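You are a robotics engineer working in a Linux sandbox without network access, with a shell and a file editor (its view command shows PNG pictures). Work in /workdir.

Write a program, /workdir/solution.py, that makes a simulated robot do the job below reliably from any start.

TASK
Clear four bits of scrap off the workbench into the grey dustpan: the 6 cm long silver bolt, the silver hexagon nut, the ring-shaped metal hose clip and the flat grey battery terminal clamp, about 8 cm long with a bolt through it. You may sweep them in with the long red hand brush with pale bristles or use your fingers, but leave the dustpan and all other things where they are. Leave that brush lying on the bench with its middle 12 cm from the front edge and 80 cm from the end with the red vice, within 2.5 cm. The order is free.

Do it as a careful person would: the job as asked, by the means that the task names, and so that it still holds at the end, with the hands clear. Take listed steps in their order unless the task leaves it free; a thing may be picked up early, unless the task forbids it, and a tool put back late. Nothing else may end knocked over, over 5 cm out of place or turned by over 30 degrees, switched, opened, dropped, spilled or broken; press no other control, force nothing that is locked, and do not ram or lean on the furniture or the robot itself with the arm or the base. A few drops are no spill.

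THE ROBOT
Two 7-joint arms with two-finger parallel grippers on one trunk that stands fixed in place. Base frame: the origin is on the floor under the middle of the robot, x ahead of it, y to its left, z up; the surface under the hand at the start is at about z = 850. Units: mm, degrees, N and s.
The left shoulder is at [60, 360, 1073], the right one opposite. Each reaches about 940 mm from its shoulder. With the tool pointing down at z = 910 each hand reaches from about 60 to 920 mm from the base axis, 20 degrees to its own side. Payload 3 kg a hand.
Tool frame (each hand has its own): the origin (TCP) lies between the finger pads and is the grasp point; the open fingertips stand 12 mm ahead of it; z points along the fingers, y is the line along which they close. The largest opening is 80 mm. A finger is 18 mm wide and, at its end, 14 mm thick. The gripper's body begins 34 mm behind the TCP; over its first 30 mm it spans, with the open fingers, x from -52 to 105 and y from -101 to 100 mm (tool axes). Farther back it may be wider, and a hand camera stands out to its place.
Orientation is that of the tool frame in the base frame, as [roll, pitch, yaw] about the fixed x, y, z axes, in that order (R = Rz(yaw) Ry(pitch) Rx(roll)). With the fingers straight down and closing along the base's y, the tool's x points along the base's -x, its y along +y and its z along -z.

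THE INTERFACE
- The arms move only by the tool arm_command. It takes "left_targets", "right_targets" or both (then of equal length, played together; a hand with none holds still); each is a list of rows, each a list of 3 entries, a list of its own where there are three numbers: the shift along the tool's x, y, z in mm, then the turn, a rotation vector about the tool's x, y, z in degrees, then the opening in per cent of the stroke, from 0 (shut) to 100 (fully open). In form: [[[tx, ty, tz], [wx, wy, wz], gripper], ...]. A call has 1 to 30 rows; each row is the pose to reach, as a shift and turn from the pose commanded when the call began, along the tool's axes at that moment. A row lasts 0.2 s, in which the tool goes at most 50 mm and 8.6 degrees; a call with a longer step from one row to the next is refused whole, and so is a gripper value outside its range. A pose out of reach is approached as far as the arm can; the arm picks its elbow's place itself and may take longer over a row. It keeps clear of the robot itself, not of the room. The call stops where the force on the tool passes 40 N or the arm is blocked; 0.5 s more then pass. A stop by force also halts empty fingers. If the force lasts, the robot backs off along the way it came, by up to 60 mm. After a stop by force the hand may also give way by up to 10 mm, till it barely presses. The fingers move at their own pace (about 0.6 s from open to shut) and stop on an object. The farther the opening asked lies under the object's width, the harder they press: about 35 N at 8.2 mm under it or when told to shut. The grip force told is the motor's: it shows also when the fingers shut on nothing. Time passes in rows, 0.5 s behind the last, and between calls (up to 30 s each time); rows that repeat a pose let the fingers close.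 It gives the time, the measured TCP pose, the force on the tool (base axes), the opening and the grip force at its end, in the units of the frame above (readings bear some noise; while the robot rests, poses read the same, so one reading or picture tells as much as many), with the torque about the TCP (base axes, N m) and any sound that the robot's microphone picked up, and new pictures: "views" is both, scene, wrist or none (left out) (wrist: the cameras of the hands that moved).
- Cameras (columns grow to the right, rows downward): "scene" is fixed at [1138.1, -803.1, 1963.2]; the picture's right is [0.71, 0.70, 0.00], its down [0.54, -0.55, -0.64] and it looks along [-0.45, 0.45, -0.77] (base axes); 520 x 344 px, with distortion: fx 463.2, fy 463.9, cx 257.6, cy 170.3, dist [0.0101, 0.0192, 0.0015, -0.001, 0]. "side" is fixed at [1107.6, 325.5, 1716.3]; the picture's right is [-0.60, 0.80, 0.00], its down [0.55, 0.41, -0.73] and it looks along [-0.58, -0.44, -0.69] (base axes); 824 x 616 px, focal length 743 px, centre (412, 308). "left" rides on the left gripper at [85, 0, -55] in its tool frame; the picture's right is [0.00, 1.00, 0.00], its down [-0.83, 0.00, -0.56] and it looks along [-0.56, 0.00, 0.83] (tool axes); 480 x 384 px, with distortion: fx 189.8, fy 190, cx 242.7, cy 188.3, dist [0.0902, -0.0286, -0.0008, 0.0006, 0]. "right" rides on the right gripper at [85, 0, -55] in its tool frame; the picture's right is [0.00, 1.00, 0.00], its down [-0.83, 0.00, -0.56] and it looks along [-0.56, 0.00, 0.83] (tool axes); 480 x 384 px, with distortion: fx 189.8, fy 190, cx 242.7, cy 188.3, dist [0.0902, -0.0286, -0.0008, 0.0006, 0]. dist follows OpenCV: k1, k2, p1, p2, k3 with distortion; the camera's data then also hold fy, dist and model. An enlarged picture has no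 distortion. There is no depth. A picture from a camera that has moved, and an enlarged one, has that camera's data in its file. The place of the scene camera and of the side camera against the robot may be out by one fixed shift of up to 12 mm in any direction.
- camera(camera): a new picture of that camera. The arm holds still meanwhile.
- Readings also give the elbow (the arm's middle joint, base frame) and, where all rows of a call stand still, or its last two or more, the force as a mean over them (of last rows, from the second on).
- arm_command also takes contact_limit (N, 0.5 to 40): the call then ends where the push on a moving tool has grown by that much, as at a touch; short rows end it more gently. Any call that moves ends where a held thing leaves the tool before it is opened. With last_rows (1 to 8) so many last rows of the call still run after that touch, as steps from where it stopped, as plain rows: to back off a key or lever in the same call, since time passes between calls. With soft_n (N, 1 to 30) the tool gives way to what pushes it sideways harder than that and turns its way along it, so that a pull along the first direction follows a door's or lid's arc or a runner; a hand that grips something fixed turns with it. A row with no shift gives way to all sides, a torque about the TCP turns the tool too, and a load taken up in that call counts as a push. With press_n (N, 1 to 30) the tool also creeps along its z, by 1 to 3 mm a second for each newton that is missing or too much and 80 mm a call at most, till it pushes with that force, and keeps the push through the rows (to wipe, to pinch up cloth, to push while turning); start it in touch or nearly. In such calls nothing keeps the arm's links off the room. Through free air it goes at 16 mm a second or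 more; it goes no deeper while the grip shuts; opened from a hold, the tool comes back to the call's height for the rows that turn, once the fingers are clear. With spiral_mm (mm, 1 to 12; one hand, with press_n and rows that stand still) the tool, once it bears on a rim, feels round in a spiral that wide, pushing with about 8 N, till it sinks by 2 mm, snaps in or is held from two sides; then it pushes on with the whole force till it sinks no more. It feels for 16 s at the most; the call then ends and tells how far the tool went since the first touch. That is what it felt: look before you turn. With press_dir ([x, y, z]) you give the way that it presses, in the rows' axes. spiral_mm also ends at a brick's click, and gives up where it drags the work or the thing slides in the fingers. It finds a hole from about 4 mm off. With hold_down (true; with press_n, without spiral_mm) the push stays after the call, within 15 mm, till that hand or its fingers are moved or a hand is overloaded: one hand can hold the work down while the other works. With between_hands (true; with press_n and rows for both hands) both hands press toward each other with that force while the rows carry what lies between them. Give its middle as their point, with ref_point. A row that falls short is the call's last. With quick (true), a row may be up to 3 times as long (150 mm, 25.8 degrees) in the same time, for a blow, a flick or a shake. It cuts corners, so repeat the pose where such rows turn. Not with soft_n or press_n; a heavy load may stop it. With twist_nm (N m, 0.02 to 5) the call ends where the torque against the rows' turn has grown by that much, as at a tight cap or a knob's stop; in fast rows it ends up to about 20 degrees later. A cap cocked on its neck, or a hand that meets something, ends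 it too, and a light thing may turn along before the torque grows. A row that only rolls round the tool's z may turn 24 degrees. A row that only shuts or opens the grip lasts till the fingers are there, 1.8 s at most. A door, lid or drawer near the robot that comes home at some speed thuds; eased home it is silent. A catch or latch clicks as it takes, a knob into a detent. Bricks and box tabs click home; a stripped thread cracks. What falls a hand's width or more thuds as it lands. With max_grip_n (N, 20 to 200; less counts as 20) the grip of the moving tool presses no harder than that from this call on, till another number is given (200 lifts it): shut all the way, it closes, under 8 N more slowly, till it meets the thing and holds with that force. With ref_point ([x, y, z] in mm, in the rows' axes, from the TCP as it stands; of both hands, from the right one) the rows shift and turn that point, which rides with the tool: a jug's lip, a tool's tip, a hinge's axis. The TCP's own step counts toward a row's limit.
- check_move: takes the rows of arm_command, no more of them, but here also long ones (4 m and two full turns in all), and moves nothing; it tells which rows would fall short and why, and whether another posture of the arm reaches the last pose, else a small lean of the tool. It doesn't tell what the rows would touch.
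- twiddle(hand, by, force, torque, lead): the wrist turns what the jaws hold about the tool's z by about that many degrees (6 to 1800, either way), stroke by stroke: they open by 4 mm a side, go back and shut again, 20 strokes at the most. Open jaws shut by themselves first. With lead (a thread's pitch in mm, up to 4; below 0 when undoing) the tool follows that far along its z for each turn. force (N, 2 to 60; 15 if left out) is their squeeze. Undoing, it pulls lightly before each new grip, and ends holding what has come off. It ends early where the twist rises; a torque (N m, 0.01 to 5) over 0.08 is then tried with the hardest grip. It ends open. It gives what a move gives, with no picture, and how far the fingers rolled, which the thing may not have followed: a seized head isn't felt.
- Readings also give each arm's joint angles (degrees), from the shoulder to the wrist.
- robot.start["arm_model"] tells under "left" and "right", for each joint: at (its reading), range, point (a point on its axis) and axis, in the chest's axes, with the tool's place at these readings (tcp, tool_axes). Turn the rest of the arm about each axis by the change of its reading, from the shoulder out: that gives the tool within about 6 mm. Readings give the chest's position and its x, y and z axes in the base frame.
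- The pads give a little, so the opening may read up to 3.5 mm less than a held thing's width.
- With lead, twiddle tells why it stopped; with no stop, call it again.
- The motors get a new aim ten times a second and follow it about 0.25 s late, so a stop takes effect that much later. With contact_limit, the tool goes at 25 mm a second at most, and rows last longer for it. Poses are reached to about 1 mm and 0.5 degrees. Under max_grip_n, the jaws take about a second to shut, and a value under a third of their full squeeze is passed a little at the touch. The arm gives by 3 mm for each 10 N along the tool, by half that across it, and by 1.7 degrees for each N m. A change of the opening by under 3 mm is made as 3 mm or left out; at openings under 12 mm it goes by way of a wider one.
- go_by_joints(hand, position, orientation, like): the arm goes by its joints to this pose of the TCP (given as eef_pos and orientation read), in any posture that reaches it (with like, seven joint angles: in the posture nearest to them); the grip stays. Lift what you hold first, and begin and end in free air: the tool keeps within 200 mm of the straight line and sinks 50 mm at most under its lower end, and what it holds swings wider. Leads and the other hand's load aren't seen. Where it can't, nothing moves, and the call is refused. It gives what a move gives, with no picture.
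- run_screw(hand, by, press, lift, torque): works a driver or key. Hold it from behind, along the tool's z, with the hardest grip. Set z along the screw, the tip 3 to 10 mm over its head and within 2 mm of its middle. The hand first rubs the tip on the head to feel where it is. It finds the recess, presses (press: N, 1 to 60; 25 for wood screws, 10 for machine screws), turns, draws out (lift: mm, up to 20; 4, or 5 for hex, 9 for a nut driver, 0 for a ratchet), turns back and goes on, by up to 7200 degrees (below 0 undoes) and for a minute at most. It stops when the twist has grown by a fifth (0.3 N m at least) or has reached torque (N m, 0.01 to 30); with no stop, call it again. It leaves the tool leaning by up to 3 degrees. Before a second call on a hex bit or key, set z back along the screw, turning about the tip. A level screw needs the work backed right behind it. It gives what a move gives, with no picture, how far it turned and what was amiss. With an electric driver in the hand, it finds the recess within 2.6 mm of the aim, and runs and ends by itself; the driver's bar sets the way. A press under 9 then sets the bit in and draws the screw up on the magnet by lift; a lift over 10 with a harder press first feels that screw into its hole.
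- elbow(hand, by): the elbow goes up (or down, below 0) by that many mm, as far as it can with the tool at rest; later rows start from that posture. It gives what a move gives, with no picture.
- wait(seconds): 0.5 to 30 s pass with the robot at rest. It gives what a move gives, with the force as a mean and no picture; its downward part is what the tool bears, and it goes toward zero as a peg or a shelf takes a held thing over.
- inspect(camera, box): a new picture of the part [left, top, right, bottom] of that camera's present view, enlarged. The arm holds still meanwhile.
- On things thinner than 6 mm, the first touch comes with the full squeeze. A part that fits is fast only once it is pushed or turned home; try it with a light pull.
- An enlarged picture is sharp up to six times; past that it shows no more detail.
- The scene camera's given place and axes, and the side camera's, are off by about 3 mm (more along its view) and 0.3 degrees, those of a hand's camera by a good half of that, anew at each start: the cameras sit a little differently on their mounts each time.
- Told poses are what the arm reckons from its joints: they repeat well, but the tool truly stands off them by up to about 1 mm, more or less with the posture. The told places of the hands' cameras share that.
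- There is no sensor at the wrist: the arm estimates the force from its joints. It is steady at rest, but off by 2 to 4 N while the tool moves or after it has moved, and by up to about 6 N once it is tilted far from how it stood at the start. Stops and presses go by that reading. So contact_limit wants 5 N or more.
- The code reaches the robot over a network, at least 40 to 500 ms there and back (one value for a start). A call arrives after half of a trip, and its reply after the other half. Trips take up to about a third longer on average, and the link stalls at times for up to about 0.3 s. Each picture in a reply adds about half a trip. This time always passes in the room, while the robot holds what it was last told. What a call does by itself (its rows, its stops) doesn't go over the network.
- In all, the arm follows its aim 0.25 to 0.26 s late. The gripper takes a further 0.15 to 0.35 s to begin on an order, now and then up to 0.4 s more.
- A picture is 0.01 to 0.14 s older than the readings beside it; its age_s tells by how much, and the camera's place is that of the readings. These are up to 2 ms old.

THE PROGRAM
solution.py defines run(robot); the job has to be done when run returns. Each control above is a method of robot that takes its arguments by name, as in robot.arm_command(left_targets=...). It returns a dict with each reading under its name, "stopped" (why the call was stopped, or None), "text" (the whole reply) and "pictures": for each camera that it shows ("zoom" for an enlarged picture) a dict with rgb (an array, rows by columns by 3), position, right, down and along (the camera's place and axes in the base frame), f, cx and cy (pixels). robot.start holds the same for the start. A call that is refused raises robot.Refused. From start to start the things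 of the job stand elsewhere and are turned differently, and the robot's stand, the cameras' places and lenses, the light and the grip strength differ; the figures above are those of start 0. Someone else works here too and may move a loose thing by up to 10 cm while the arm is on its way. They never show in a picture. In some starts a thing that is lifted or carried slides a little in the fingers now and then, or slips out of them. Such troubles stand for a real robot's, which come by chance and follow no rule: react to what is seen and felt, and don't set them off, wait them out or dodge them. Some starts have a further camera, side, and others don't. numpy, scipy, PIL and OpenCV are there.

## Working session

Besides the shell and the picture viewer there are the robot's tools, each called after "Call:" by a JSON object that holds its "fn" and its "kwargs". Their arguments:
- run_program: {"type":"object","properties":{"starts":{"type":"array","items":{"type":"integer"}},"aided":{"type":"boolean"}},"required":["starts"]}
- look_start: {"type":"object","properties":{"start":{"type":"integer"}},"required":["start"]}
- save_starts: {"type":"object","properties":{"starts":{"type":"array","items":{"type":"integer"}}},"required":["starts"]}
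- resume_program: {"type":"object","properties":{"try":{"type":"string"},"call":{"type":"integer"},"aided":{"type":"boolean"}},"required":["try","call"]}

Start 0 reads:
t: 0.0
left_eef_pos: [620.5, 73.8, 1212.8]
left_orientation: [-180.0, 0.0, 180.0]
left_force: [0.0, 0.0, 0.0]
left_moment: [0.0, 0.0, 0.0]
left_width: 80.0
left_grip_force: 0.0
left_joint angles: [21.9, 13.4, 6.0, 80.3, -1.4, 86.4, 27.9]
left_elbow: [198.1, 294.9, 1362.0]
right_eef_pos: [546.5, -372.2, 1221.5]
right_orientation: [-180.0, 0.0, 180.0]
right_force: [0.0, 0.0, 0.0]
right_moment: [0.0, 0.0, 0.0]
right_width: 80.0
right_grip_force: 0.1
right_joint angles: [0.2, -13.4, -1.5, 111.3, -0.4, 82.0, -1.2]
right_elbow: [67.0, -362.0, 1400.0]
chest position: [0.0, 0.0, 1073.3]
chest axes: [[1.0, 0.0, 0.0], [0.0, 1.0, 0.0], [0.0, 0.0, 1.0]]
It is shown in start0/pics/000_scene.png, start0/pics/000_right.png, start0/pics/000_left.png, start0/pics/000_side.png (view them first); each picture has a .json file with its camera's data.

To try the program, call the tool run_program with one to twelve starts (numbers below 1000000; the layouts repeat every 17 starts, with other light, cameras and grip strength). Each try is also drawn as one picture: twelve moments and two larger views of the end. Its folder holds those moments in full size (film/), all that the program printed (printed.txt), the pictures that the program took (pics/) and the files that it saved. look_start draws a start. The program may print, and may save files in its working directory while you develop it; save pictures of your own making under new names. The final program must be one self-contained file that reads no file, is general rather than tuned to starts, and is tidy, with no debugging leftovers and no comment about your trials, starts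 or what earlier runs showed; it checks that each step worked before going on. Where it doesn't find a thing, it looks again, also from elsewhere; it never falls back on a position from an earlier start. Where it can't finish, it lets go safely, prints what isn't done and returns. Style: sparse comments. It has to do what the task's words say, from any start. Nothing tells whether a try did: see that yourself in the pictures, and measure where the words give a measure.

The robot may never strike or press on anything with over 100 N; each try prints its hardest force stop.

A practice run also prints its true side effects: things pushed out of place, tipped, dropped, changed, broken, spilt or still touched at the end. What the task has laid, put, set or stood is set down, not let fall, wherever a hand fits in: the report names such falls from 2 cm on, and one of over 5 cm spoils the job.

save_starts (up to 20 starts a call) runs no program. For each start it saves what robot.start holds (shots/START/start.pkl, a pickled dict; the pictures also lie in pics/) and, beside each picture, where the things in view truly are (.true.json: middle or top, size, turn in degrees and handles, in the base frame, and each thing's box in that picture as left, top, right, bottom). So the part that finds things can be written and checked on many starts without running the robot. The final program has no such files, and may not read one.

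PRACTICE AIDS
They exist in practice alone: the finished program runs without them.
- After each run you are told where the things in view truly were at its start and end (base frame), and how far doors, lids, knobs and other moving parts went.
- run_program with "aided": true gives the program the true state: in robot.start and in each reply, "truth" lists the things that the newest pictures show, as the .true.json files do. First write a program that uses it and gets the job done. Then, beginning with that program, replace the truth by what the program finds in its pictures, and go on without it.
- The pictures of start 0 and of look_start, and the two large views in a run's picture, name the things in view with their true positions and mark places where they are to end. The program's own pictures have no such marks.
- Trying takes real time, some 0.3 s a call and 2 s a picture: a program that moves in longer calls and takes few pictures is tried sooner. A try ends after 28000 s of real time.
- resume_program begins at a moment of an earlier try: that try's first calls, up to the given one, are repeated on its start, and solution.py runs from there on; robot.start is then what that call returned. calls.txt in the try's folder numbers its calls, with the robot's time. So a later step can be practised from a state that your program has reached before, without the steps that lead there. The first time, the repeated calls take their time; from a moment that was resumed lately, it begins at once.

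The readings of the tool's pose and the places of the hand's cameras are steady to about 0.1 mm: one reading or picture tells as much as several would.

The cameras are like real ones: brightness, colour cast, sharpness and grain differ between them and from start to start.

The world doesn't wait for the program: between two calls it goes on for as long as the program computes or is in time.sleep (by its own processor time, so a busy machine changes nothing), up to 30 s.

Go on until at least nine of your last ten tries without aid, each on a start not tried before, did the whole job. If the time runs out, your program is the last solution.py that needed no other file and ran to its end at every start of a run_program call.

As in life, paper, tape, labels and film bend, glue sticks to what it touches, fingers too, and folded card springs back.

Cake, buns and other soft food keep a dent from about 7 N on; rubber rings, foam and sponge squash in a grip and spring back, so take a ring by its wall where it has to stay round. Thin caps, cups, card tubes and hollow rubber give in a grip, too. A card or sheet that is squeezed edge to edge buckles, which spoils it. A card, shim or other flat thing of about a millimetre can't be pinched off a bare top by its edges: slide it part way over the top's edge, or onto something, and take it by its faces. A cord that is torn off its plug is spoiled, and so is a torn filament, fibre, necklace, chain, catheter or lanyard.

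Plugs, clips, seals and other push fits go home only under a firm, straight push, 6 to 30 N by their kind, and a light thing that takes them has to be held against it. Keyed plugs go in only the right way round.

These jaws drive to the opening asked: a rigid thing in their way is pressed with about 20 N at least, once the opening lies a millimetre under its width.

```bash
cd /workdir; ls -laR . | head -50; cat start0/pics/*.json; nproc; python3 -V; python3 -c "import cv2, scipy, numpy; print(cv2.__version__, scipy.__version__, numpy.__version__)"; pip list 2>/dev/null
```

```text
.:
total 16
drwxr-xr-x  4 agent agent 4096 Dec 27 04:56 .
drwxr-xr-x 22 root  root  4096 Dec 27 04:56 ..
drwxr-xr-x  2 agent agent 4096 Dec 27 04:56 pics
drwxr-xr-x  3 agent agent 4096 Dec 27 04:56 start0

./pics:
total 8
drwxr-xr-x 2 agent agent 4096 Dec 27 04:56 .
drwxr-xr-x 4 agent agent 4096 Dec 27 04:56 ..

./start0:
total 12
drwxr-xr-x 3 agent agent 4096 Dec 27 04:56 .
drwxr-xr-x 4 agent agent 4096 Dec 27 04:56 ..
drwxr-xr-x 2 agent agent 4096 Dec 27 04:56 pics

./start0/pics:
total 1556
drwxr-xr-x 2 agent agent   4096 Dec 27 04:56 .
drwxr-xr-x 3 agent agent   4096 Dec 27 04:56 ..
-rw-r--r-- 1 agent agent    268 Jan  1  1970 000_left.json
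-rw-r--r-- 1 agent agent 293628 Jan  1  1970 000_left.png
-rw-r--r-- 1 agent agent    272 Jan  1  1970 000_right.json
-rw-r--r-- 1 agent agent 284032 Jan  1  1970 000_right.png
-rw-r--r-- 1 agent agent    271 Jan  1  1970 000_scene.json
-rw-r--r-- 1 agent agent 282674 Jan  1  1970 000_scene.png
-rw-r--r-- 1 agent agent    195 Jan  1  1970 000_side.json
-rw-r--r-- 1 agent agent 696828 Jan  1  1970 000_side.png
{"position": [535.7, 74.4, 1266.7], "right": [-0.0014, 1.0, 0.0009], "down": [0.8272, 0.0007, 0.562], "along": [0.562, 0.0015, -0.8272], "f": 189.8, "cx": 242.7, "cy": 188.3, "fy": 190.0, "dist": [0.0902, -0.0286, -0.0008, 0.0006, 0], "model": "radial", "age_s": 0.03}{"position": [461.7, -372.7, 1276.1], "right": [-0.001, 1.0, 0.0003], "down": [0.8268, 0.0007, 0.5626], "along": [0.5626, 0.0008, -0.8268], "f": 189.8, "cx": 242.7, "cy": 188.3, "fy": 190.0, "dist": [0.0902, -0.0286, -0.0008, 0.0006, 0], "model": "radial", "age_s": 0.044}{"position": [1138.1, -803.1, 1963.2], "right": [0.71, 0.7042, 0.0], "down": [0.5435, -0.548, -0.6359], "along": [-0.4478, 0.4515, -0.7718], "f": 463.2, "cx": 257.6, "cy": 170.3, "fy": 463.9, "dist": [0.0101, 0.0192, 0.0015, -0.001, 0], "model": "radial", "age_s": 0.039}{"position": [1107.6, 325.5, 1716.3], "right": [-0.6029, 0.7978, 0.0], "down": [0.547, 0.4133, -0.728], "along": [-0.5808, -0.4389, -0.6856], "f": 742.8, "cx": 412.0, "cy": 308.0, "age_s": 0.026}2
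Python 3.13.15
4.12.0 1.16.1 2.3.5
```

View /workdir/start0/pics/000_scene.png

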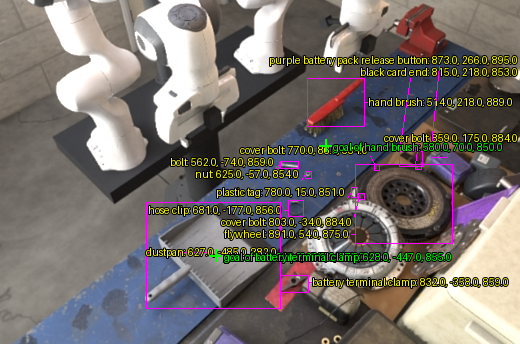

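View /workdir/start0/pics/000_side.png

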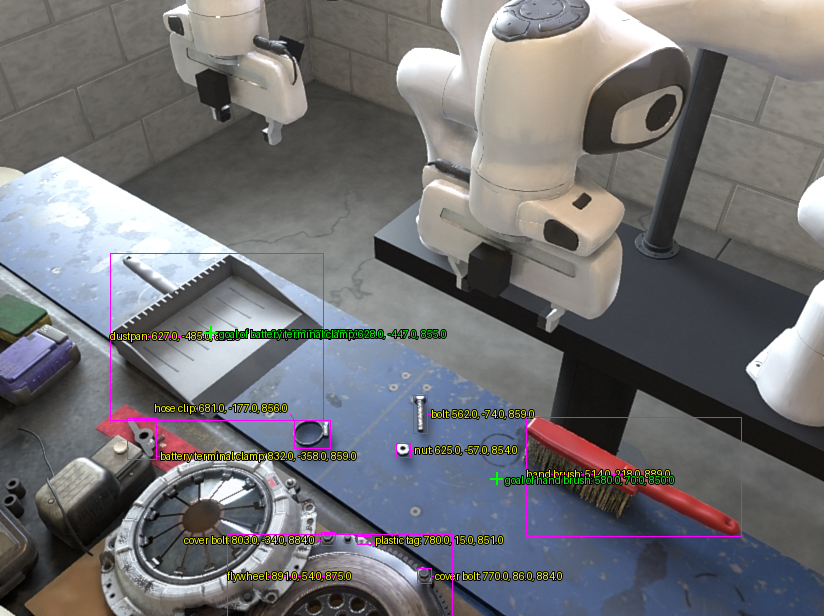

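View /workdir/start0/pics/000_left.png

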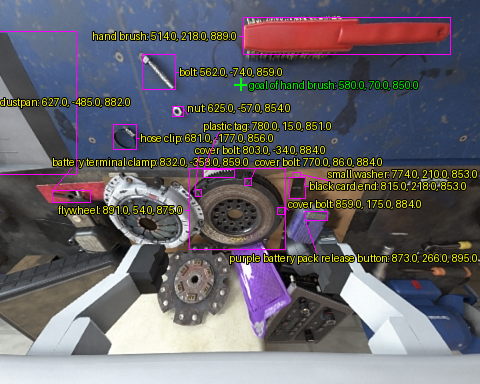

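View /workdir/start0/pics/000_right.png

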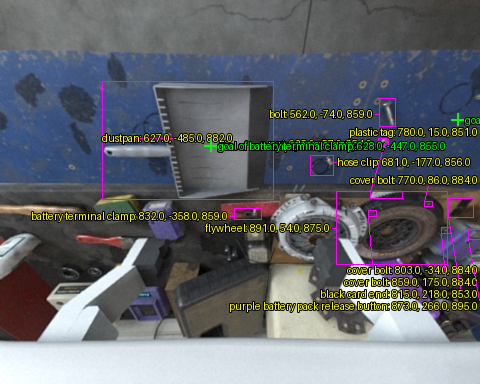

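Call:
{"fn": "save_starts", "kwargs": {"starts": [0,1,2,3,4,5,6,7,8,9,10,11,12,13,14,15,16]}}

```text
shots/0: start.pkl, pics/000_scene.true.json, pics/000_right.true.json, pics/000_left.true.json, pics/000_side.true.json
shots/1: start.pkl, pics/000_scene.true.json, pics/000_right.true.json, pics/000_left.true.json, pics/000_side.true.json
shots/2: start.pkl, pics/000_scene.true.json, pics/000_right.true.json, pics/000_left.true.json, pics/000_side.true.json
shots/3: start.pkl, pics/000_scene.true.json, pics/000_right.true.json, pics/000_left.true.json, pics/000_side.true.json
shots/4: start.pkl, pics/000_scene.true.json, pics/000_right.true.json, pics/000_left.true.json, pics/000_side.true.json
shots/5: start.pkl, pics/000_scene.true.json, pics/000_right.true.json, pics/000_left.true.json, pics/000_side.true.json
shots/6: start.pkl, pics/000_scene.true.json, pics/000_right.true.json, pics/000_left.true.json, pics/000_side.true.json
shots/7: start.pkl, pics/000_scene.true.json, pics/000_right.true.json, pics/000_left.true.json, pics/000_side.true.json
shots/8: start.pkl, pics/000_scene.true.json, pics/000_right.true.json, pics/000_left.true.json, pics/000_side.true.json
shots/9: start.pkl, pics/000_scene.true.json, pics/000_right.true.json, pics/000_left.true.json, pics/000_side.true.json
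shots/10: start.pkl, pics/000_scene.true.json, pics/000_right.true.json, pics/000_left.true.json, pics/000_side.true.json
shots/11: start.pkl, pics/000_scene.true.json, pics/000_right.true.json, pics/000_left.true.json, pics/000_side.true.json
shots/12: start.pkl, pics/000_scene.true.json, pics/000_right.true.json, pics/000_left.true.json, pics/000_side.true.json
shots/13: start.pkl, pics/000_scene.true.json, pics/000_right.true.json, pics/000_left.true.json, pics/000_side.true.json
shots/14: start.pkl, pics/000_scene.true.json, pics/000_right.true.json, pics/000_left.true.json, pics/000_side.true.json
shots/15: start.pkl, pics/000_scene.true.json, pics/000_right.true.json, pics/000_left.true.json, pics/000_side.true.json
shots/16: start.pkl, pics/000_scene.true.json, pics/000_right.true.json, pics/000_left.true.json, pics/000_side.true.json
```

```bash
cd /workdir; ls -R shots/0 shots/1; cat shots/0/pics/000_scene.true.json; echo; python3 -c "
import pickle
d=pickle.load(open('shots/0/start.pkl','rb'))
for k,v in d.items():
    if k=='pictures':
        for c,p in v.items():
            print(c,{kk:(vv if kk!='rgb' else vv.shape) for kk,vv in p.items()})
    else: print(k,':',v)
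"
```

```text
shots/0:
pics
start.pkl

shots/0/pics:
000_left.json
000_left.png
000_left.true.json
000_right.json
000_right.png
000_right.true.json
000_scene.json
000_scene.png
000_scene.true.json
000_side.json
000_side.png
000_side.true.json

shots/1:
pics
start.pkl

shots/1/pics:
000_left.json
000_left.png
000_left.true.json
000_right.json
000_right.png
000_right.true.json
000_scene.json
000_scene.png
000_scene.true.json
000_side.json
000_side.png
000_side.true.json
{"time_s": 0.0, "things": [{"name": "bolt", "centre": [562.0, -74.0, 859.0], "size": [58.0, 20.0, 17.0], "yaw": 37.0, "tilt": 0, "foot_top_z": [850.0, 867.0], "box": [280, 161, 298, 168]}, {"name": "dustpan", "top": [628.0, -447.0, 855.0], "size": [143.0, 202.0], "yaw": 89.0}, {"name": "nut", "centre": [625.0, -57.0, 854.0], "size": [19.0, 16.0, 8.0], "yaw": 137.0, "tilt": 0, "foot_top_z": [850.0, 858.0], "box": [305, 171, 311, 178]}, {"name": "hose clip", "centre": [681.0, -177.0, 856.0], "size": [42.0, 49.0, 12.0], "yaw": -139.0, "tilt": 0, "foot_top_z": [850.0, 862.0], "box": [288, 200, 303, 216]}, {"name": "battery terminal clamp", "centre": [832.0, -358.0, 859.0], "size": [80.0, 26.0, 13.0], "yaw": -98.0, "tilt": 0, "foot_top_z": [853.0, 866.0], "box": [280, 275, 308, 292]}, {"name": "hand brush", "centre": [514.0, 218.0, 889.0], "size": [284.0, 36.0, 78.0], "yaw": -90.0, "tilt": 0, "foot_top_z": [850.0, 928.0], "handles": [[514.0, 303.0, 913.0]], "box": [307, 78, 364, 126]}, {"name": "cover bolt", "centre": [770.0, 86.0, 884.0], "size": [16.0, 16.0, 26.0], "yaw": -90.0, "tilt": 0, "foot_top_z": [871.0, 897.0], "box": [374, 164, 379, 170]}, {"name": "dustpan", "centre": [627.0, -485.0, 882.0], "size": [343.0, 245.0, 64.0], "yaw": 89.0, "tilt": 0, "foot_top_z": [850.0, 914.0], "handles": [[625.0, -603.0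, 899.0]], "box": [146, 202, 280, 308]}, {"name": "cover bolt", "centre": [803.0, -34.0, 884.0], "size": [16.0, 16.0, 26.0], "yaw": -90.0, "tilt": 0, "foot_top_z": [871.0, 897.0], "box": [358, 193, 364, 199]}, {"name": "plastic tag", "centre": [780.0, 15.0, 851.0], "size": [77.0, 39.0, 1.0], "yaw": -90.0, "tilt": 0, "foot_top_z": [850.0, 851.0], "box": [351, 187, 357, 197]}, {"name": "small washer", "centre": [774.0, 210.0, 853.0], "size": [14.0, 14.0, 1.0], "yaw": -90.0, "tilt": 0, "foot_top_z": [853.0, 854.0]}, {"name": "cover bolt", "centre": [859.0, 175.0, 884.0], "size": [16.0, 16.0, 26.0], "yaw": -90.0, "tilt": 0, "foot_top_z": [871.0, 897.0], "box": [415, 164, 421, 169]}, {"name": "black card end", "centre": [815.0, 218.0, 853.0], "moves": "turns", "axis": [0.0, -1.0, 0.0], "pivot": [847.0, 216.0, 853.0], "now": 0.0, "shut_open": [0.0, 150.0], "box": [399, 151, 422, 166]}, {"name": "flywheel", "centre": [891.0, 54.0, 875.0], "size": [274.0, 274.0, 36.0], "yaw": -90.0, "tilt": 0, "foot_top_z": [858.0, 893.0], "box": [355, 164, 452, 243]}, {"name": "purple battery pack release button", "centre": [873.0, 266.0, 895.0], "moves": "slides", "axis": [0.0, -0.01, -1.0], "now": -0.0, "shut_open": [0.0, 3.0], "box": [431, 146, 447, 157]}]}
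stopped : None
text : t: 0.0
left_eef_pos: [620.5, 73.8, 1212.8]
left_orientation: [-180.0, 0.0, 180.0]
left_force: [0.0, 0.0, 0.0]
left_moment: [0.0, 0.0, 0.0]
left_width: 80.0
left_grip_force: 0.0
left_joint angles: [21.9, 13.4, 6.0, 80.3, -1.4, 86.4, 27.9]
left_elbow: [198.1, 294.9, 1362.0]
right_eef_pos: [546.5, -372.2, 1221.5]
right_orientation: [-180.0, 0.0, 180.0]
right_force: [0.0, 0.0, 0.0]
right_moment: [0.0, 0.0, 0.0]
right_width: 80.0
right_grip_force: 0.1
right_joint angles: [0.2, -13.4, -1.5, 111.3, -0.4, 82.0, -1.2]
right_elbow: [67.0, -362.0, 1400.0]
chest position: [0.0, 0.0, 1073.3]
chest axes: [[1.0, 0.0, 0.0], [0.0, 1.0, 0.0], [0.0, 0.0, 1.0]]
t : 0.0
left_eef_pos : [620.5, 73.8, 1212.8]
left_orientation : [-180.0, 0.0, 180.0]
left_force : [0.0, 0.0, 0.0]
left_moment : [0.0, 0.0, 0.0]
left_width : 80.0
left_grip_force : 0.0
left_joint angles : [21.9, 13.4, 6.0, 80.3, -1.4, 86.4, 27.9]
left_elbow : [198.1, 294.9, 1362.0]
right_eef_pos : [546.5, -372.2, 1221.5]
right_orientation : [-180.0, 0.0, 180.0]
right_force : [0.0, 0.0, 0.0]
right_moment : [0.0, 0.0, 0.0]
right_width : 80.0
right_grip_force : 0.1
right_joint angles : [0.2, -13.4, -1.5, 111.3, -0.4, 82.0, -1.2]
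right_elbow : [67.0, -362.0, 1400.0]
chest position : [0.0, 0.0, 1073.3]
chest axes : [[1.0, 0.0, 0.0], [0.0, 1.0, 0.0], [0.0, 0.0, 1.0]]
scene {'position': array([1138.1, -803.1, 1963.2]), 'right': array([0.71  , 0.7042, 0.    ]), 'down': array([ 0.5435, -0.548 , -0.6359]), 'along': array([-0.4478,  0.4515, -0.7718]), 'f': 463.2, 'cx': 257.6, 'cy': 170.3, 'fy': 463.9, 'dist': array([ 0.0101,  0.0192,  0.0015, -0.001 ,  0.    ]), 'model': 'radial', 'age_s': 0.039, 'rgb': (344, 520, 3)}
right {'position': array([ 461.7, -372.7, 1276.1]), 'right': array([-1.e-03,  1.e+00,  3.e-04]), 'down': array([8.268e-01, 7.000e-04, 5.626e-01]), 'along': array([ 5.626e-01,  8.000e-04, -8.268e-01]), 'f': 189.8, 'cx': 242.7, 'cy': 188.3, 'fy': 190.0, 'dist': array([ 0.0902, -0.0286, -0.0008,  0.0006,  0.    ]), 'model': 'radial', 'age_s': 0.044, 'rgb': (384, 480, 3)}
left {'position': array([ 535.7,   74.4, 1266.7]), 'right': array([-1.4e-03,  1.0e+00,  9.0e-04]), 'down': array([8.272e-01, 7.000e-04, 5.620e-01]), 'along': array([ 0.562 ,  0.0015, -0.8272]), 'f': 189.8, 'cx': 242.7, 'cy': 188.3, 'fy': 190.0, 'dist': array([ 0.0902, -0.0286, -0.0008,  0.0006,  0.    ]), 'model': 'radial', 'age_s': 0.03, 'rgb': (384, 480, 3)}
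side {'position': array([1107.6,  325.5, 1716.3]), 'right': array([-0.6029,  0.7978,  0.    ]), 'down': array([ 0.547 ,  0.4133, -0.728 ]), 'along': array([-0.5808, -0.4389, -0.6856]), 'f': 742.8, 'cx': 412.0, 'cy': 308.0, 'age_s': 0.026, 'rgb': (616, 824, 3)}
arm_model : {'left': {'at': [21.93, 13.35, 6.03, 80.33, -1.41, 86.41, 27.9], 'range': [[-164.0, 164.0], [-99.0, 99.0], [-164.0, 164.0], [6.0, 174.0], [-164.0, 164.0], [-33.0, 179.0], [-209.0, 119.0]], 'point': [[60.0, 360.0, 0.0], [60.0, 360.0, 0.0], [127.7, 332.7, 307.5], [198.5, 294.9, 288.5], [542.8, 115.0, 346.7], [542.8, 115.0, 346.7], [620.5, 73.9, 239.7]], 'axis': [[0.0, 0.0, -1.0], [0.3735, 0.9276, 0.0], [-0.2142, 0.0862, -0.973], [0.4662, 0.8843, -0.0243], [-0.8821, 0.4668, 0.0629], [0.4677, 0.8839, 0.0002], [0.0001, -0.0003, 1.0]], 'slides': [False, False, False, False, False, False, False], 'tcp': [620.5, 73.9, 139.7], 'tool_axes': [[-1.0, -0.0003, 0.0001], [-0.0003, 1.0, 0.0003], [-0.0001, 0.0003, -1.0]]}, 'right': {'at': [0.24, -13.42, -1.47, 111.33, -0.37, 82.05, -1.15], 'range': [[-164.0, 164.0], [-99.0, 99.0], [-164.0, 164.0], [6.0, 174.0], [-164.0, 164.0], [-33.0, 179.0], [-209.0, 119.0]], 'point': [[60.0, -360.0, 0.0], [60.0, -360.0, 0.0], [-13.3, -360.3, 307.4], [66.9, -362.1, 326.5], [458.5, -370.4, 355.3], [458.5, -370.4, 355.3], [546.6, -372.2, 248.4]], 'axis': [[0.0, 0.0, 1.0], [-0.0041, 1.0, 0.0], [-0.232, -0.001, 0.9727], [0.0208, 0.9998, 0.0059], [0.9903, -0.0198, -0.1377], [0.0199, 0.9998, -0.0005], [0.0006, -0.0005, -1.0]], 'slides': [False, False, False, False, False, False, False], 'tcp': [546.6, -372.3, 148.4], 'tool_axes': [[-1.0, -0.0002, -0.0006], [-0.0002, 1.0, -0.0005], [0.0006, -0.0005, -1.0]]}}
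```

```bash
cd /workdir; cat > truth.py <<'E'
import json,glob,pickle
def truth(s):
    T={}
    for f in glob.glob(f'shots/{s}/pics/*.true.json'):
        for t in json.load(open(f))['things']:
            n=t['name']
            if n=='dustpan' and 'top' in t: n='panfloor'
            T.setdefault(n,t)
    return T
def start(s): return pickle.load(open(f'shots/{s}/start.pkl','rb'))
if __name__=='__main__':
  for s in range(17):
    T=truth(s); d=start(s)
    print('==',s,list(d['pictures']),d['left_eef_pos'],d['right_eef_pos'],d['left_orientation'],d['right_orientation'], d['chest position'])
    for n in ['bolt','nut','hose clip','battery terminal clamp','hand brush','dustpan','panfloor','flywheel']:
        t=T.get(n)
        if t: print('   ',n,t.get('centre',t.get('top')),t['size'],t['yaw'],t.get('tilt'),t.get('foot_top_z'),t.get('handles',''))
    print('    others',[n for n in T if n not in ['bolt','nut','hose clip','battery terminal clamp','hand brush','dustpan','panfloor','flywheel']])
E
python3 truth.py
```

```text
== 0 ['scene', 'right', 'left', 'side'] [620.5, 73.8, 1212.8] [546.5, -372.2, 1221.5] [-180.0, 0.0, 180.0] [-180.0, 0.0, 180.0] [0.0, 0.0, 1073.3]
    bolt [562.0, -74.0, 859.0] [58.0, 20.0, 17.0] 37.0 0 [850.0, 867.0] 
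    nut [625.0, -57.0, 854.0] [19.0, 16.0, 8.0] 137.0 0 [850.0, 858.0] 
    hose clip [681.0, -177.0, 856.0] [42.0, 49.0, 12.0] -139.0 0 [850.0, 862.0] 
    battery terminal clamp [832.0, -358.0, 859.0] [80.0, 26.0, 13.0] -98.0 0 [853.0, 866.0] 
    hand brush [514.0, 218.0, 889.0] [284.0, 36.0, 78.0] -90.0 0 [850.0, 928.0] [[514.0, 303.0, 913.0]]
    dustpan [627.0, -485.0, 882.0] [343.0, 245.0, 64.0] 89.0 0 [850.0, 914.0] [[625.0, -603.0, 899.0]]
    panfloor [628.0, -447.0, 855.0] [143.0, 202.0] 89.0 None None 
    flywheel [891.0, 54.0, 875.0] [274.0, 274.0, 36.0] -90.0 0 [858.0, 893.0] 
    others ['cover bolt', 'plastic tag', 'small washer', 'black card end', 'purple battery pack release button']
== 1 ['scene', 'right', 'left', 'side'] [621.8, 192.5, 1210.1] [515.4, -291.1, 1155.6] [180.0, 0.0, 180.0] [180.0, 0.0, -180.0] [0.1, 0.1, 1073.0]
    bolt [457.0, 79.0, 859.0] [58.0, 20.0, 17.0] -8.0 0 [850.0, 867.0] 
    nut [477.0, -68.0, 854.0] [19.0, 16.0, 8.0] -171.0 0 [850.0, 858.0] 
    hose clip [656.0, 135.0, 856.0] [42.0, 49.0, 12.0] -149.0 0 [850.0, 862.0] 
    battery terminal clamp [782.0, -358.0, 859.0] [80.0, 26.0, 13.0] -98.0 0 [853.0, 866.0] 
    hand brush [527.0, 242.0, 889.0] [284.0, 36.0, 78.0] -90.0 0 [850.0, 928.0] [[527.0, 326.0, 913.0]]
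    dustpan [546.0, -458.0, 882.0] [343.0, 245.0, 64.0] 98.0 0 [850.0, 914.0] [[563.0, -576.0, 899.0]]
    panfloor [541.0, -421.0, 855.0] [143.0, 202.0] 98.0 None None 
    others ['workbench top', 'cover bolt', 'small washer', 'plastic tag', 'purple battery pack release button', 'black card end', 'terminal clamp bolt', 'round cream release button']
== 2 ['scene', 'right', 'left', 'side'] [614.6, 296.8, 1144.4] [469.1, -273.8, 1185.2] [180.0, 0.0, -180.0] [-180.0, 0.0, -180.0] [-0.0, 0.1, 1073.0]
    bolt [557.0, -57.0, 859.0] [58.0, 20.0, 17.0] -166.0 0 [850.0, 867.0] 
    nut [619.0, -58.0, 854.0] [19.0, 16.0, 8.0] 46.0 0 [850.0, 858.0] 
    hose clip [510.0, 103.0, 856.0] [42.0, 49.0, 12.0] 82.0 0 [850.0, 862.0] 
    battery terminal clamp [782.0, -308.0, 859.0] [80.0, 26.0, 13.0] -98.0 0 [853.0, 866.0] 
    hand brush [593.0, 300.0, 889.0] [284.0, 36.0, 78.0] -90.0 0 [850.0, 928.0] [[593.0, 384.0, 913.0]]
    dustpan [540.0, -288.0, 882.0] [343.0, 245.0, 64.0] 90.0 0 [850.0, 914.0] [[541.0, -407.0, 899.0]]
    panfloor [540.0, -250.0, 855.0] [143.0, 202.0] 90.0 None None 
    others ['workbench top', 'small washer', 'cover bolt', 'purple battery pack release button', 'black card end', 'flattened wiper sleeve', 'purple battery pack', 'parts scale tare button']
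== 3 ['scene', 'right', 'left', 'side'] [614.7, 309.1, 1169.4] [551.5, -276.0, 1158.6] [-180.0, 0.0, 180.0] [-180.0, 0.0, 179.9] [0.0, -0.1, 1073.1]
    bolt [621.0, -10.0, 859.0] [58.0, 20.0, 17.0] -81.0 0 [850.0, 867.0] 
    nut [372.0, -27.0, 854.0] [19.0, 16.0, 8.0] 64.0 0 [850.0, 858.0] 
    hose clip [423.0, 148.0, 856.0] [42.0, 49.0, 12.0] 33.0 0 [850.0, 862.0] 
    battery terminal clamp [732.0, -308.0, 859.0] [80.0, 26.0, 13.0] -98.0 0 [853.0, 866.0] 
    hand brush [505.0, 312.0, 889.0] [284.0, 36.0, 78.0] -90.0 0 [850.0, 928.0] [[505.0, 397.0, 913.0]]
    dustpan [510.0, -262.0, 882.0] [343.0, 245.0, 64.0] -90.0 0 [850.0, 914.0] [[510.0, -143.0, 899.0]]
    panfloor [510.0, -300.0, 855.0] [143.0, 202.0] -90.0 None None 
    others ['workbench top', 'purple battery pack release button', 'small washer', 'cover bolt', 'black card end', 'round cream release button', 'terminal clamp bolt', 'plastic tag']
== 4 ['scene', 'right', 'left', 'side'] [545.3, 263.9, 1145.0] [593.8, -158.7, 1215.5] [-179.9, 0.0, -179.9] [179.8, -0.1, -179.9] [-0.1, -0.0, 1073.0]
    bolt [446.0, 122.0, 859.0] [58.0, 20.0, 17.0] -10.0 0 [850.0, 867.0] 
    nut [584.0, 47.0, 854.0] [19.0, 16.0, 8.0] 158.0 0 [850.0, 858.0] 
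    hose clip [532.0, 120.0, 856.0] [42.0, 49.0, 12.0] 13.0 0 [850.0, 862.0] 
    battery terminal clamp [782.0, -258.0, 859.0] [80.0, 26.0, 13.0] -98.0 0 [853.0, 866.0] 
    hand brush [472.0, 347.0, 889.0] [284.0, 36.0, 78.0] -90.0 0 [850.0, 928.0] [[472.0, 431.0, 913.0]]
    dustpan [560.0, -212.0, 882.0] [343.0, 245.0, 64.0] -90.0 0 [850.0, 914.0] [[560.0, -94.0, 899.0]]
    panfloor [560.0, -250.0, 855.0] [143.0, 202.0] -90.0 None None 
    others ['workbench top', 'cover bolt', 'small washer', 'black card end', 'plastic tag', 'purple battery pack release button']
== 5 ['scene', 'right', 'left', 'side'] [493.7, 161.6, 1210.8] [583.5, -319.4, 1189.6] [-180.0, 0.0, 180.0] [180.0, 0.0, -180.0] [-0.0, -0.1, 1072.9]
    bolt [512.0, 28.0, 859.0] [58.0, 20.0, 17.0] 82.0 0 [850.0, 867.0] 
    nut [606.0, -66.0, 854.0] [19.0, 16.0, 8.0] 148.0 0 [850.0, 858.0] 
    hose clip [655.0, 31.0, 856.0] [42.0, 49.0, 12.0] -44.0 0 [850.0, 862.0] 
    battery terminal clamp [782.0, -358.0, 859.0] [80.0, 26.0, 13.0] -98.0 0 [853.0, 866.0] 
    hand brush [483.0, 224.0, 889.0] [284.0, 36.0, 78.0] -90.0 0 [850.0, 928.0] [[483.0, 309.0, 913.0]]
    dustpan [560.0, -312.0, 882.0] [343.0, 245.0, 64.0] -90.0 0 [850.0, 914.0] [[560.0, -193.0, 899.0]]
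    panfloor [560.0, -350.0, 855.0] [143.0, 202.0] -90.0 None None 
    others ['round cream release button', 'plastic tag', 'terminal clamp bolt', 'red box flap', 'cover bolt', 'pressure plate', 'small washer', 'dusty battery pack', 'spare purple pack release button']
== 6 ['scene', 'right', 'left', 'side'] [599.9, 212.3, 1223.0] [577.7, -224.8, 1166.4] [180.0, 0.0, 180.0] [180.0, 0.0, 180.0] [0.0, -0.1, 1073.1]
    bolt [491.0, 2.0, 859.0] [58.0, 20.0, 17.0] -160.0 0 [850.0, 867.0] 
    nut [431.0, -12.0, 854.0] [19.0, 16.0, 8.0] 32.0 0 [850.0, 858.0] 
    hose clip [462.0, 105.0, 856.0] [42.0, 49.0, 12.0] -40.0 0 [850.0, 862.0] 
    battery terminal clamp [732.0, -258.0, 859.0] [80.0, 26.0, 13.0] -98.0 0 [853.0, 866.0] 
    hand brush [581.0, 337.0, 889.0] [284.0, 36.0, 78.0] -90.0 0 [850.0, 928.0] [[581.0, 422.0, 913.0]]
    dustpan [510.0, -212.0, 882.0] [343.0, 245.0, 64.0] -90.0 0 [850.0, 914.0] [[510.0, -93.0, 899.0]]
    panfloor [510.0, -250.0, 855.0] [143.0, 202.0] -90.0 None None 
    others ['workbench top', 'round cream release button', 'terminal clamp bolt', 'cover bolt', 'red box flap', 'plastic tag', 'pressure plate']
== 7 ['scene', 'right', 'left', 'side'] [606.6, 273.7, 1202.8] [491.3, -187.2, 1140.1] [-180.0, 0.0, -180.0] [-180.0, 0.0, -179.9] [0.3, 0.1, 1072.9]
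    bolt [548.0, -38.0, 859.0] [58.0, 20.0, 17.0] 117.0 0 [850.0, 867.0] 
    nut [500.0, 11.0, 854.0] [19.0, 16.0, 8.0] -90.0 0 [850.0, 858.0] 
    hose clip [640.0, 158.0, 856.0] [42.0, 49.0, 12.0] 85.0 0 [850.0, 862.0] 
    battery terminal clamp [782.0, -308.0, 859.0] [80.0, 26.0, 13.0] -98.0 0 [853.0, 866.0] 
    hand brush [483.0, 304.0, 889.0] [284.0, 36.0, 78.0] -90.0 0 [850.0, 928.0] [[483.0, 389.0, 913.0]]
    dustpan [527.0, -381.0, 882.0] [343.0, 245.0, 64.0] 100.0 0 [850.0, 914.0] [[548.0, -498.0, 899.0]]
    panfloor [521.0, -344.0, 855.0] [143.0, 202.0] 100.0 None None 
    others ['workbench top', 'cover bolt', 'small washer', 'plastic tag', 'purple battery pack release button', 'black card end', 'terminal clamp bolt', 'flattened wiper sleeve']
== 8 ['scene', 'right', 'left', 'side'] [532.8, 304.8, 1151.1] [608.0, -162.7, 1190.4] [180.0, 0.0, 180.0] [180.0, 0.0, -180.0] [0.1, -0.1, 1072.9]
    bolt [535.0, 69.0, 859.0] [58.0, 20.0, 17.0] -134.0 0 [850.0, 867.0] 
    nut [551.0, 147.0, 854.0] [19.0, 16.0, 8.0] 173.0 0 [850.0, 858.0] 
    hose clip [570.0, -27.0, 856.0] [42.0, 49.0, 12.0] 65.0 0 [850.0, 862.0] 
    battery terminal clamp [782.0, -258.0, 859.0] [80.0, 26.0, 13.0] -98.0 0 [853.0, 866.0] 
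    hand brush [638.0, 351.0, 889.0] [284.0, 36.0, 78.0] -90.0 0 [850.0, 928.0] [[638.0, 435.0, 913.0]]
    dustpan [563.0, -250.0, 882.0] [343.0, 245.0, 64.0] 90.0 0 [850.0, 914.0] [[563.0, -369.0, 899.0]]
    panfloor [563.0, -212.0, 855.0] [143.0, 202.0] 90.0 None None 
    others ['cover bolt', 'small washer', 'plastic tag', 'round cream release button', 'black card end', 'terminal clamp bolt', 'red box flap', 'pressure plate']
== 9 ['scene', 'right', 'left', 'side'] [569.0, 328.6, 1233.9] [578.5, -234.4, 1227.6] [180.0, -0.1, 179.7] [-180.0, 0.0, 180.0] [0.1, 0.0, 1073.1]
    bolt [615.0, 187.0, 859.0] [58.0, 20.0, 17.0] -170.0 0 [850.0, 867.0] 
    nut [705.0, 200.0, 854.0] [19.0, 16.0, 8.0] -120.0 0 [850.0, 858.0] 
    hose clip [482.0, 92.0, 856.0] [42.0, 49.0, 12.0] 149.0 0 [850.0, 862.0] 
    battery terminal clamp [832.0, -258.0, 859.0] [80.0, 26.0, 13.0] -98.0 0 [853.0, 866.0] 
    hand brush [641.0, 383.0, 889.0] [284.0, 36.0, 78.0] -90.0 0 [850.0, 928.0] [[641.0, 467.0, 913.0]]
    dustpan [581.0, -298.0, 882.0] [343.0, 245.0, 64.0] -79.0 0 [850.0, 914.0] [[557.0, -182.0, 899.0]]
    panfloor [588.0, -336.0, 855.0] [143.0, 202.0] -79.0 None None 
    others ['workbench top', 'cover bolt', 'small washer', 'round cream release button', 'plastic tag', 'terminal clamp bolt']
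== 10 ['scene', 'right', 'left', 'side'] [621.9, 191.0, 1212.9] [538.5, -288.1, 1191.7] [-180.0, 0.0, 180.0] [-180.0, 0.0, -179.9] [0.1, -0.2, 1073.0]
    bolt [465.0, -13.0, 859.0] [58.0, 20.0, 17.0] -97.0 0 [850.0, 867.0] 
    nut [589.0, -58.0, 854.0] [19.0, 16.0, 8.0] 141.0 0 [850.0, 858.0] 
    hose clip [639.0, 65.0, 856.0] [42.0, 49.0, 12.0] -31.0 0 [850.0, 862.0] 
    battery terminal clamp [782.0, -358.0, 859.0] [80.0, 26.0, 13.0] -98.0 0 [853.0, 866.0] 
    hand brush [509.0, 246.0, 889.0] [284.0, 36.0, 78.0] -90.0 0 [850.0, 928.0] [[509.0, 331.0, 913.0]]
    dustpan [522.0, -449.0, 882.0] [343.0, 245.0, 64.0] 96.0 0 [850.0, 914.0] [[534.0, -567.0, 899.0]]
    panfloor [518.0, -411.0, 855.0] [143.0, 202.0] 96.0 None None 
    others ['cover bolt', 'small washer', 'purple battery pack release button', 'black card end', 'plastic tag', 'round cream release button', 'terminal clamp bolt', 'flattened wiper sleeve']
== 11 ['scene', 'right', 'left', 'side'] [584.5, 224.8, 1168.3] [497.8, -292.7, 1167.2] [180.0, 0.0, 180.0] [180.0, 0.0, 180.0] [0.0, 0.1, 1073.1]
    bolt [453.0, -47.0, 859.0] [58.0, 20.0, 17.0] -39.0 0 [850.0, 867.0] 
    nut [527.0, 76.0, 854.0] [19.0, 16.0, 8.0] -102.0 0 [850.0, 858.0] 
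    hose clip [540.0, -20.0, 856.0] [42.0, 49.0, 12.0] 84.0 0 [850.0, 862.0] 
    battery terminal clamp [732.0, -308.0, 859.0] [80.0, 26.0, 13.0] -98.0 0 [853.0, 866.0] 
    hand brush [608.0, 271.0, 889.0] [284.0, 36.0, 78.0] -90.0 0 [850.0, 928.0] [[608.0, 356.0, 913.0]]
    dustpan [493.0, -335.0, 882.0] [343.0, 245.0, 64.0] -88.0 0 [850.0, 914.0] [[489.0, -217.0, 899.0]]
    panfloor [494.0, -373.0, 855.0] [143.0, 202.0] -88.0 None None 
    others ['workbench top', 'cover bolt', 'small washer', 'black card end', 'purple battery pack release button', 'plastic tag', 'flattened wiper sleeve']
== 12 ['scene', 'right', 'left', 'side'] [568.9, 175.2, 1131.4] [528.6, -242.6, 1128.9] [-180.0, 0.0, -180.0] [180.0, 0.1, -180.0] [-0.1, -0.1, 1073.1]
    bolt [494.0, -65.0, 859.0] [58.0, 20.0, 17.0] -144.0 0 [850.0, 867.0] 
    nut [507.0, 18.0, 854.0] [19.0, 16.0, 8.0] -143.0 0 [850.0, 858.0] 
    hose clip [573.0, 46.0, 856.0] [42.0, 49.0, 12.0] 26.0 0 [850.0, 862.0] 
    battery terminal clamp [832.0, -358.0, 859.0] [80.0, 26.0, 13.0] -98.0 0 [853.0, 866.0] 
    hand brush [679.0, 286.0, 889.0] [284.0, 36.0, 78.0] -90.0 0 [850.0, 928.0] [[679.0, 370.0, 913.0]]
    dustpan [571.0, -431.0, 882.0] [343.0, 245.0, 64.0] 102.0 0 [850.0, 914.0] [[596.0, -547.0, 899.0]]
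    panfloor [563.0, -394.0, 855.0] [143.0, 202.0] 102.0 None None 
    others ['workbench top', 'cover bolt', 'small washer', 'black card end', 'plastic tag', 'purple battery pack release button']
== 13 ['scene', 'right', 'left', 'side'] [618.9, 195.8, 1206.2] [537.2, -226.7, 1233.1] [-180.0, 0.0, 179.9] [-179.9, -0.1, -180.0] [0.1, 0.0, 1073.0]
    bolt [510.0, -63.0, 859.0] [58.0, 20.0, 17.0] 73.0 0 [850.0, 867.0] 
    nut [684.0, 30.0, 854.0] [19.0, 16.0, 8.0] -11.0 0 [850.0, 858.0] 
    hose clip [609.0, -72.0, 856.0] [42.0, 49.0, 12.0] 82.0 0 [850.0, 862.0] 
    battery terminal clamp [782.0, -208.0, 859.0] [80.0, 26.0, 13.0] -98.0 0 [853.0, 866.0] 
    hand brush [652.0, 375.0, 889.0] [284.0, 36.0, 78.0] -90.0 0 [850.0, 928.0] [[652.0, 459.0, 913.0]]
    dustpan [527.0, -361.0, 882.0] [343.0, 245.0, 64.0] 84.0 0 [850.0, 914.0] [[514.0, -479.0, 899.0]]
    panfloor [531.0, -323.0, 855.0] [143.0, 202.0] 84.0 None None 
    flywheel [841.0, 204.0, 875.0] [274.0, 274.0, 36.0] -90.0 0 [858.0, 893.0] 
    others ['workbench top', 'cover bolt', 'plastic tag', 'small washer', 'black card end', 'purple battery pack release button']
== 14 ['scene', 'right', 'left', 'side'] [628.1, 193.6, 1153.9] [464.5, -254.6, 1161.9] [-180.0, 0.0, 180.0] [179.7, 0.1, 179.7] [-0.1, 0.0, 1072.9]
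    bolt [512.0, 4.0, 859.0] [58.0, 20.0, 17.0] -157.0 0 [850.0, 867.0] 
    nut [500.0, 107.0, 854.0] [19.0, 16.0, 8.0] 88.0 0 [850.0, 858.0] 
    hose clip [607.0, 63.0, 856.0] [42.0, 49.0, 12.0] 40.0 0 [850.0, 862.0] 
    battery terminal clamp [782.0, -308.0, 859.0] [80.0, 26.0, 13.0] -98.0 0 [853.0, 866.0] 
    hand brush [614.0, 300.0, 889.0] [284.0, 36.0, 78.0] -90.0 0 [850.0, 928.0] [[614.0, 385.0, 913.0]]
    panfloor [543.0, -479.0, 855.0] [143.0, 202.0] -79.0 None None 
    flywheel [841.0, 104.0, 875.0] [274.0, 274.0, 36.0] -90.0 0 [858.0, 893.0] 
    others ['workbench top', 'cover bolt', 'small washer', 'black card end', 'plastic tag', 'purple battery pack release button', 'flattened wiper sleeve']
== 15 ['scene', 'right', 'left', 'side'] [666.9, 172.0, 1161.8] [525.5, -326.0, 1231.5] [-180.0, 0.1, -180.0] [180.0, 0.0, -180.0] [-0.2, 0.0, 1073.1]
    bolt [455.0, -34.0, 859.0] [58.0, 20.0, 17.0] 133.0 0 [850.0, 867.0] 
    nut [621.0, -144.0, 854.0] [19.0, 16.0, 8.0] -57.0 0 [850.0, 858.0] 
    hose clip [495.0, 178.0, 856.0] [42.0, 49.0, 12.0] -53.0 0 [850.0, 862.0] 
    battery terminal clamp [782.0, -358.0, 859.0] [80.0, 26.0, 13.0] -98.0 0 [853.0, 866.0] 
    hand brush [672.0, 288.0, 889.0] [284.0, 36.0, 78.0] -90.0 0 [850.0, 928.0] [[672.0, 373.0, 913.0]]
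    panfloor [522.0, -390.0, 855.0] [143.0, 202.0] -95.0 None None 
    flywheel [841.0, 54.0, 875.0] [274.0, 274.0, 36.0] -90.0 0 [858.0, 893.0] 
    others ['workbench top', 'cover bolt', 'small washer', 'purple battery pack release button', 'black card end', 'flattened wiper sleeve', 'plastic tag']
== 16 ['scene', 'right', 'left', 'side'] [525.2, 179.9, 1188.2] [577.0, -253.0, 1224.5] [180.0, 0.0, -180.0] [-180.0, -0.1, 179.9] [0.1, -0.0, 1073.0]
    bolt [586.0, -10.0, 859.0] [58.0, 20.0, 17.0] -125.0 0 [850.0, 867.0] 
    nut [546.0, 47.0, 854.0] [19.0, 16.0, 8.0] -134.0 0 [850.0, 858.0] 
    hose clip [462.0, 165.0, 856.0] [42.0, 49.0, 12.0] -155.0 0 [850.0, 862.0] 
    battery terminal clamp [782.0, -308.0, 859.0] [80.0, 26.0, 13.0] -98.0 0 [853.0, 866.0] 
    hand brush [526.0, 319.0, 889.0] [284.0, 36.0, 78.0] -90.0 0 [850.0, 928.0] [[526.0, 404.0, 913.0]]
    dustpan [560.0, -262.0, 882.0] [343.0, 245.0, 64.0] -90.0 0 [850.0, 914.0] [[560.0, -143.0, 899.0]]
    panfloor [560.0, -300.0, 855.0] [143.0, 202.0] -90.0 None None 
    others ['workbench top', 'cover bolt', 'small washer', 'round cream release button', 'plastic tag', 'terminal clamp bolt']
```

```bash
cd /workdir; python3 -c "
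from truth import *
import numpy as np, cv2
for s in range(17):
    T=truth(s)
    print(s,T.get('workbench top'), T['battery terminal clamp']['centre'], T.get('terminal clamp bolt'))
for cam,n in [('scene',3),('left',3),('right',3)]:
    ims=[]
    for s in range(9):
        im=start(s)['pictures'][cam]['rgb'][:,:,::-1].copy()
        cv2.putText(im,str(s),(5,25),0,0.8,(0,255,255),2)
        ims.append(im)
    cv2.imwrite(f'/tmp/m_{cam}.png',np.vstack([np.hstack(ims[i*3:i*3+3]) for i in range(3)]))
"

```

```text
0 None [832.0, -358.0, 859.0] None
1 {'name': 'workbench top', 'top': [930.0, -120.0, 850.0], 'size': [1960.0, 1020.0], 'yaw': -90.0} [782.0, -358.0, 859.0] {'name': 'terminal clamp bolt', 'centre': [781.0, -338.0, 861.0], 'moves': 'turns', 'axis': [0.99, -0.14, 0.0], 'pivot': [776.0, -337.0, 861.0], 'now': -0.0, 'shut_open': [0.0, 720.0], 'box': [279, 230, 292, 238]}
2 {'name': 'workbench top', 'top': [930.0, -70.0, 850.0], 'size': [1960.0, 1020.0], 'yaw': -90.0} [782.0, -308.0, 859.0] None
3 {'name': 'workbench top', 'top': [880.0, -70.0, 850.0], 'size': [1960.0, 1020.0], 'yaw': -90.0} [732.0, -308.0, 859.0] {'name': 'terminal clamp bolt', 'centre': [731.0, -288.0, 861.0], 'moves': 'turns', 'axis': [0.99, -0.14, 0.0], 'pivot': [726.0, -287.0, 861.0], 'now': -0.0, 'shut_open': [0.0, 720.0], 'box': [544, 417, 560, 427]}
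4 {'name': 'workbench top', 'top': [930.0, -20.0, 850.0], 'size': [1960.0, 1020.0], 'yaw': -90.0} [782.0, -258.0, 859.0] None
5 None [782.0, -358.0, 859.0] {'name': 'terminal clamp bolt', 'centre': [781.0, -338.0, 861.0], 'moves': 'turns', 'axis': [0.99, -0.14, 0.0], 'pivot': [776.0, -337.0, 861.0], 'now': -0.0, 'shut_open': [0.0, 720.0], 'box': [658, 445, 680, 459]}
6 {'name': 'workbench top', 'top': [880.0, -20.0, 850.0], 'size': [1960.0, 1020.0], 'yaw': -90.0} [732.0, -258.0, 859.0] {'name': 'terminal clamp bolt', 'centre': [731.0, -238.0, 861.0], 'moves': 'turns', 'axis': [0.99, -0.14, 0.0], 'pivot': [726.0, -237.0, 861.0], 'now': -0.0, 'shut_open': [0.0, 720.0], 'box': [231, 290, 245, 299]}
7 {'name': 'workbench top', 'top': [930.0, -70.0, 850.0], 'size': [1960.0, 1020.0], 'yaw': -90.0} [782.0, -308.0, 859.0] {'name': 'terminal clamp bolt', 'centre': [781.0, -288.0, 861.0], 'moves': 'turns', 'axis': [0.99, -0.14, 0.0], 'pivot': [776.0, -287.0, 861.0], 'now': -0.0, 'shut_open': [0.0, 720.0], 'box': [133, 440, 151, 454]}
8 None [782.0, -258.0, 859.0] {'name': 'terminal clamp bolt', 'centre': [781.0, -238.0, 861.0], 'moves': 'turns', 'axis': [0.99, -0.14, 0.0], 'pivot': [776.0, -237.0, 861.0], 'now': -0.0, 'shut_open': [0.0, 720.0], 'box': [610, 402, 632, 417]}
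9 {'name': 'workbench top', 'top': [980.0, -20.0, 850.0], 'size': [1960.0, 1020.0], 'yaw': -90.0} [832.0, -258.0, 859.0] {'name': 'terminal clamp bolt', 'centre': [831.0, -238.0, 861.0], 'moves': 'turns', 'axis': [0.99, -0.14, 0.0], 'pivot': [826.0, -237.0, 861.0], 'now': -0.0, 'shut_open': [0.0, 720.0], 'box': [361, 511, 373, 529]}
10 None [782.0, -358.0, 859.0] {'name': 'terminal clamp bolt', 'centre': [781.0, -338.0, 861.0], 'moves': 'turns', 'axis': [0.99, -0.14, 0.0], 'pivot': [776.0, -337.0, 861.0], 'now': -0.0, 'shut_open': [0.0, 720.0], 'box': [622, 413, 646, 423]}
11 {'name': 'workbench top', 'top': [880.0, -70.0, 850.0], 'size': [1960.0, 1020.0], 'yaw': -90.0} [732.0, -308.0, 859.0] None
12 {'name': 'workbench top', 'top': [980.0, -120.0, 850.0], 'size': [1960.0, 1020.0], 'yaw': -90.0} [832.0, -358.0, 859.0] None
13 {'name': 'workbench top', 'top': [930.0, 30.0, 850.0], 'size': [1960.0, 1020.0], 'yaw': -90.0} [782.0, -208.0, 859.0] None
14 {'name': 'workbench top', 'top': [930.0, -70.0, 850.0], 'size': [1960.0, 1020.0], 'yaw': -90.0} [782.0, -308.0, 859.0] None
15 {'name': 'workbench top', 'top': [930.0, -120.0, 850.0], 'size': [1960.0, 1020.0], 'yaw': -90.0} [782.0, -358.0, 859.0] None
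16 {'name': 'workbench top', 'top': [930.0, -70.0, 850.0], 'size': [1960.0, 1020.0], 'yaw': -90.0} [782.0, -308.0, 859.0] {'name': 'terminal clamp bolt', 'centre': [781.0, -288.0, 861.0], 'moves': 'turns', 'axis': [0.99, -0.14, 0.0], 'pivot': [776.0, -287.0, 861.0], 'now': -0.0, 'shut_open': [0.0, 720.0], 'box': [278, 245, 289, 252]}
```

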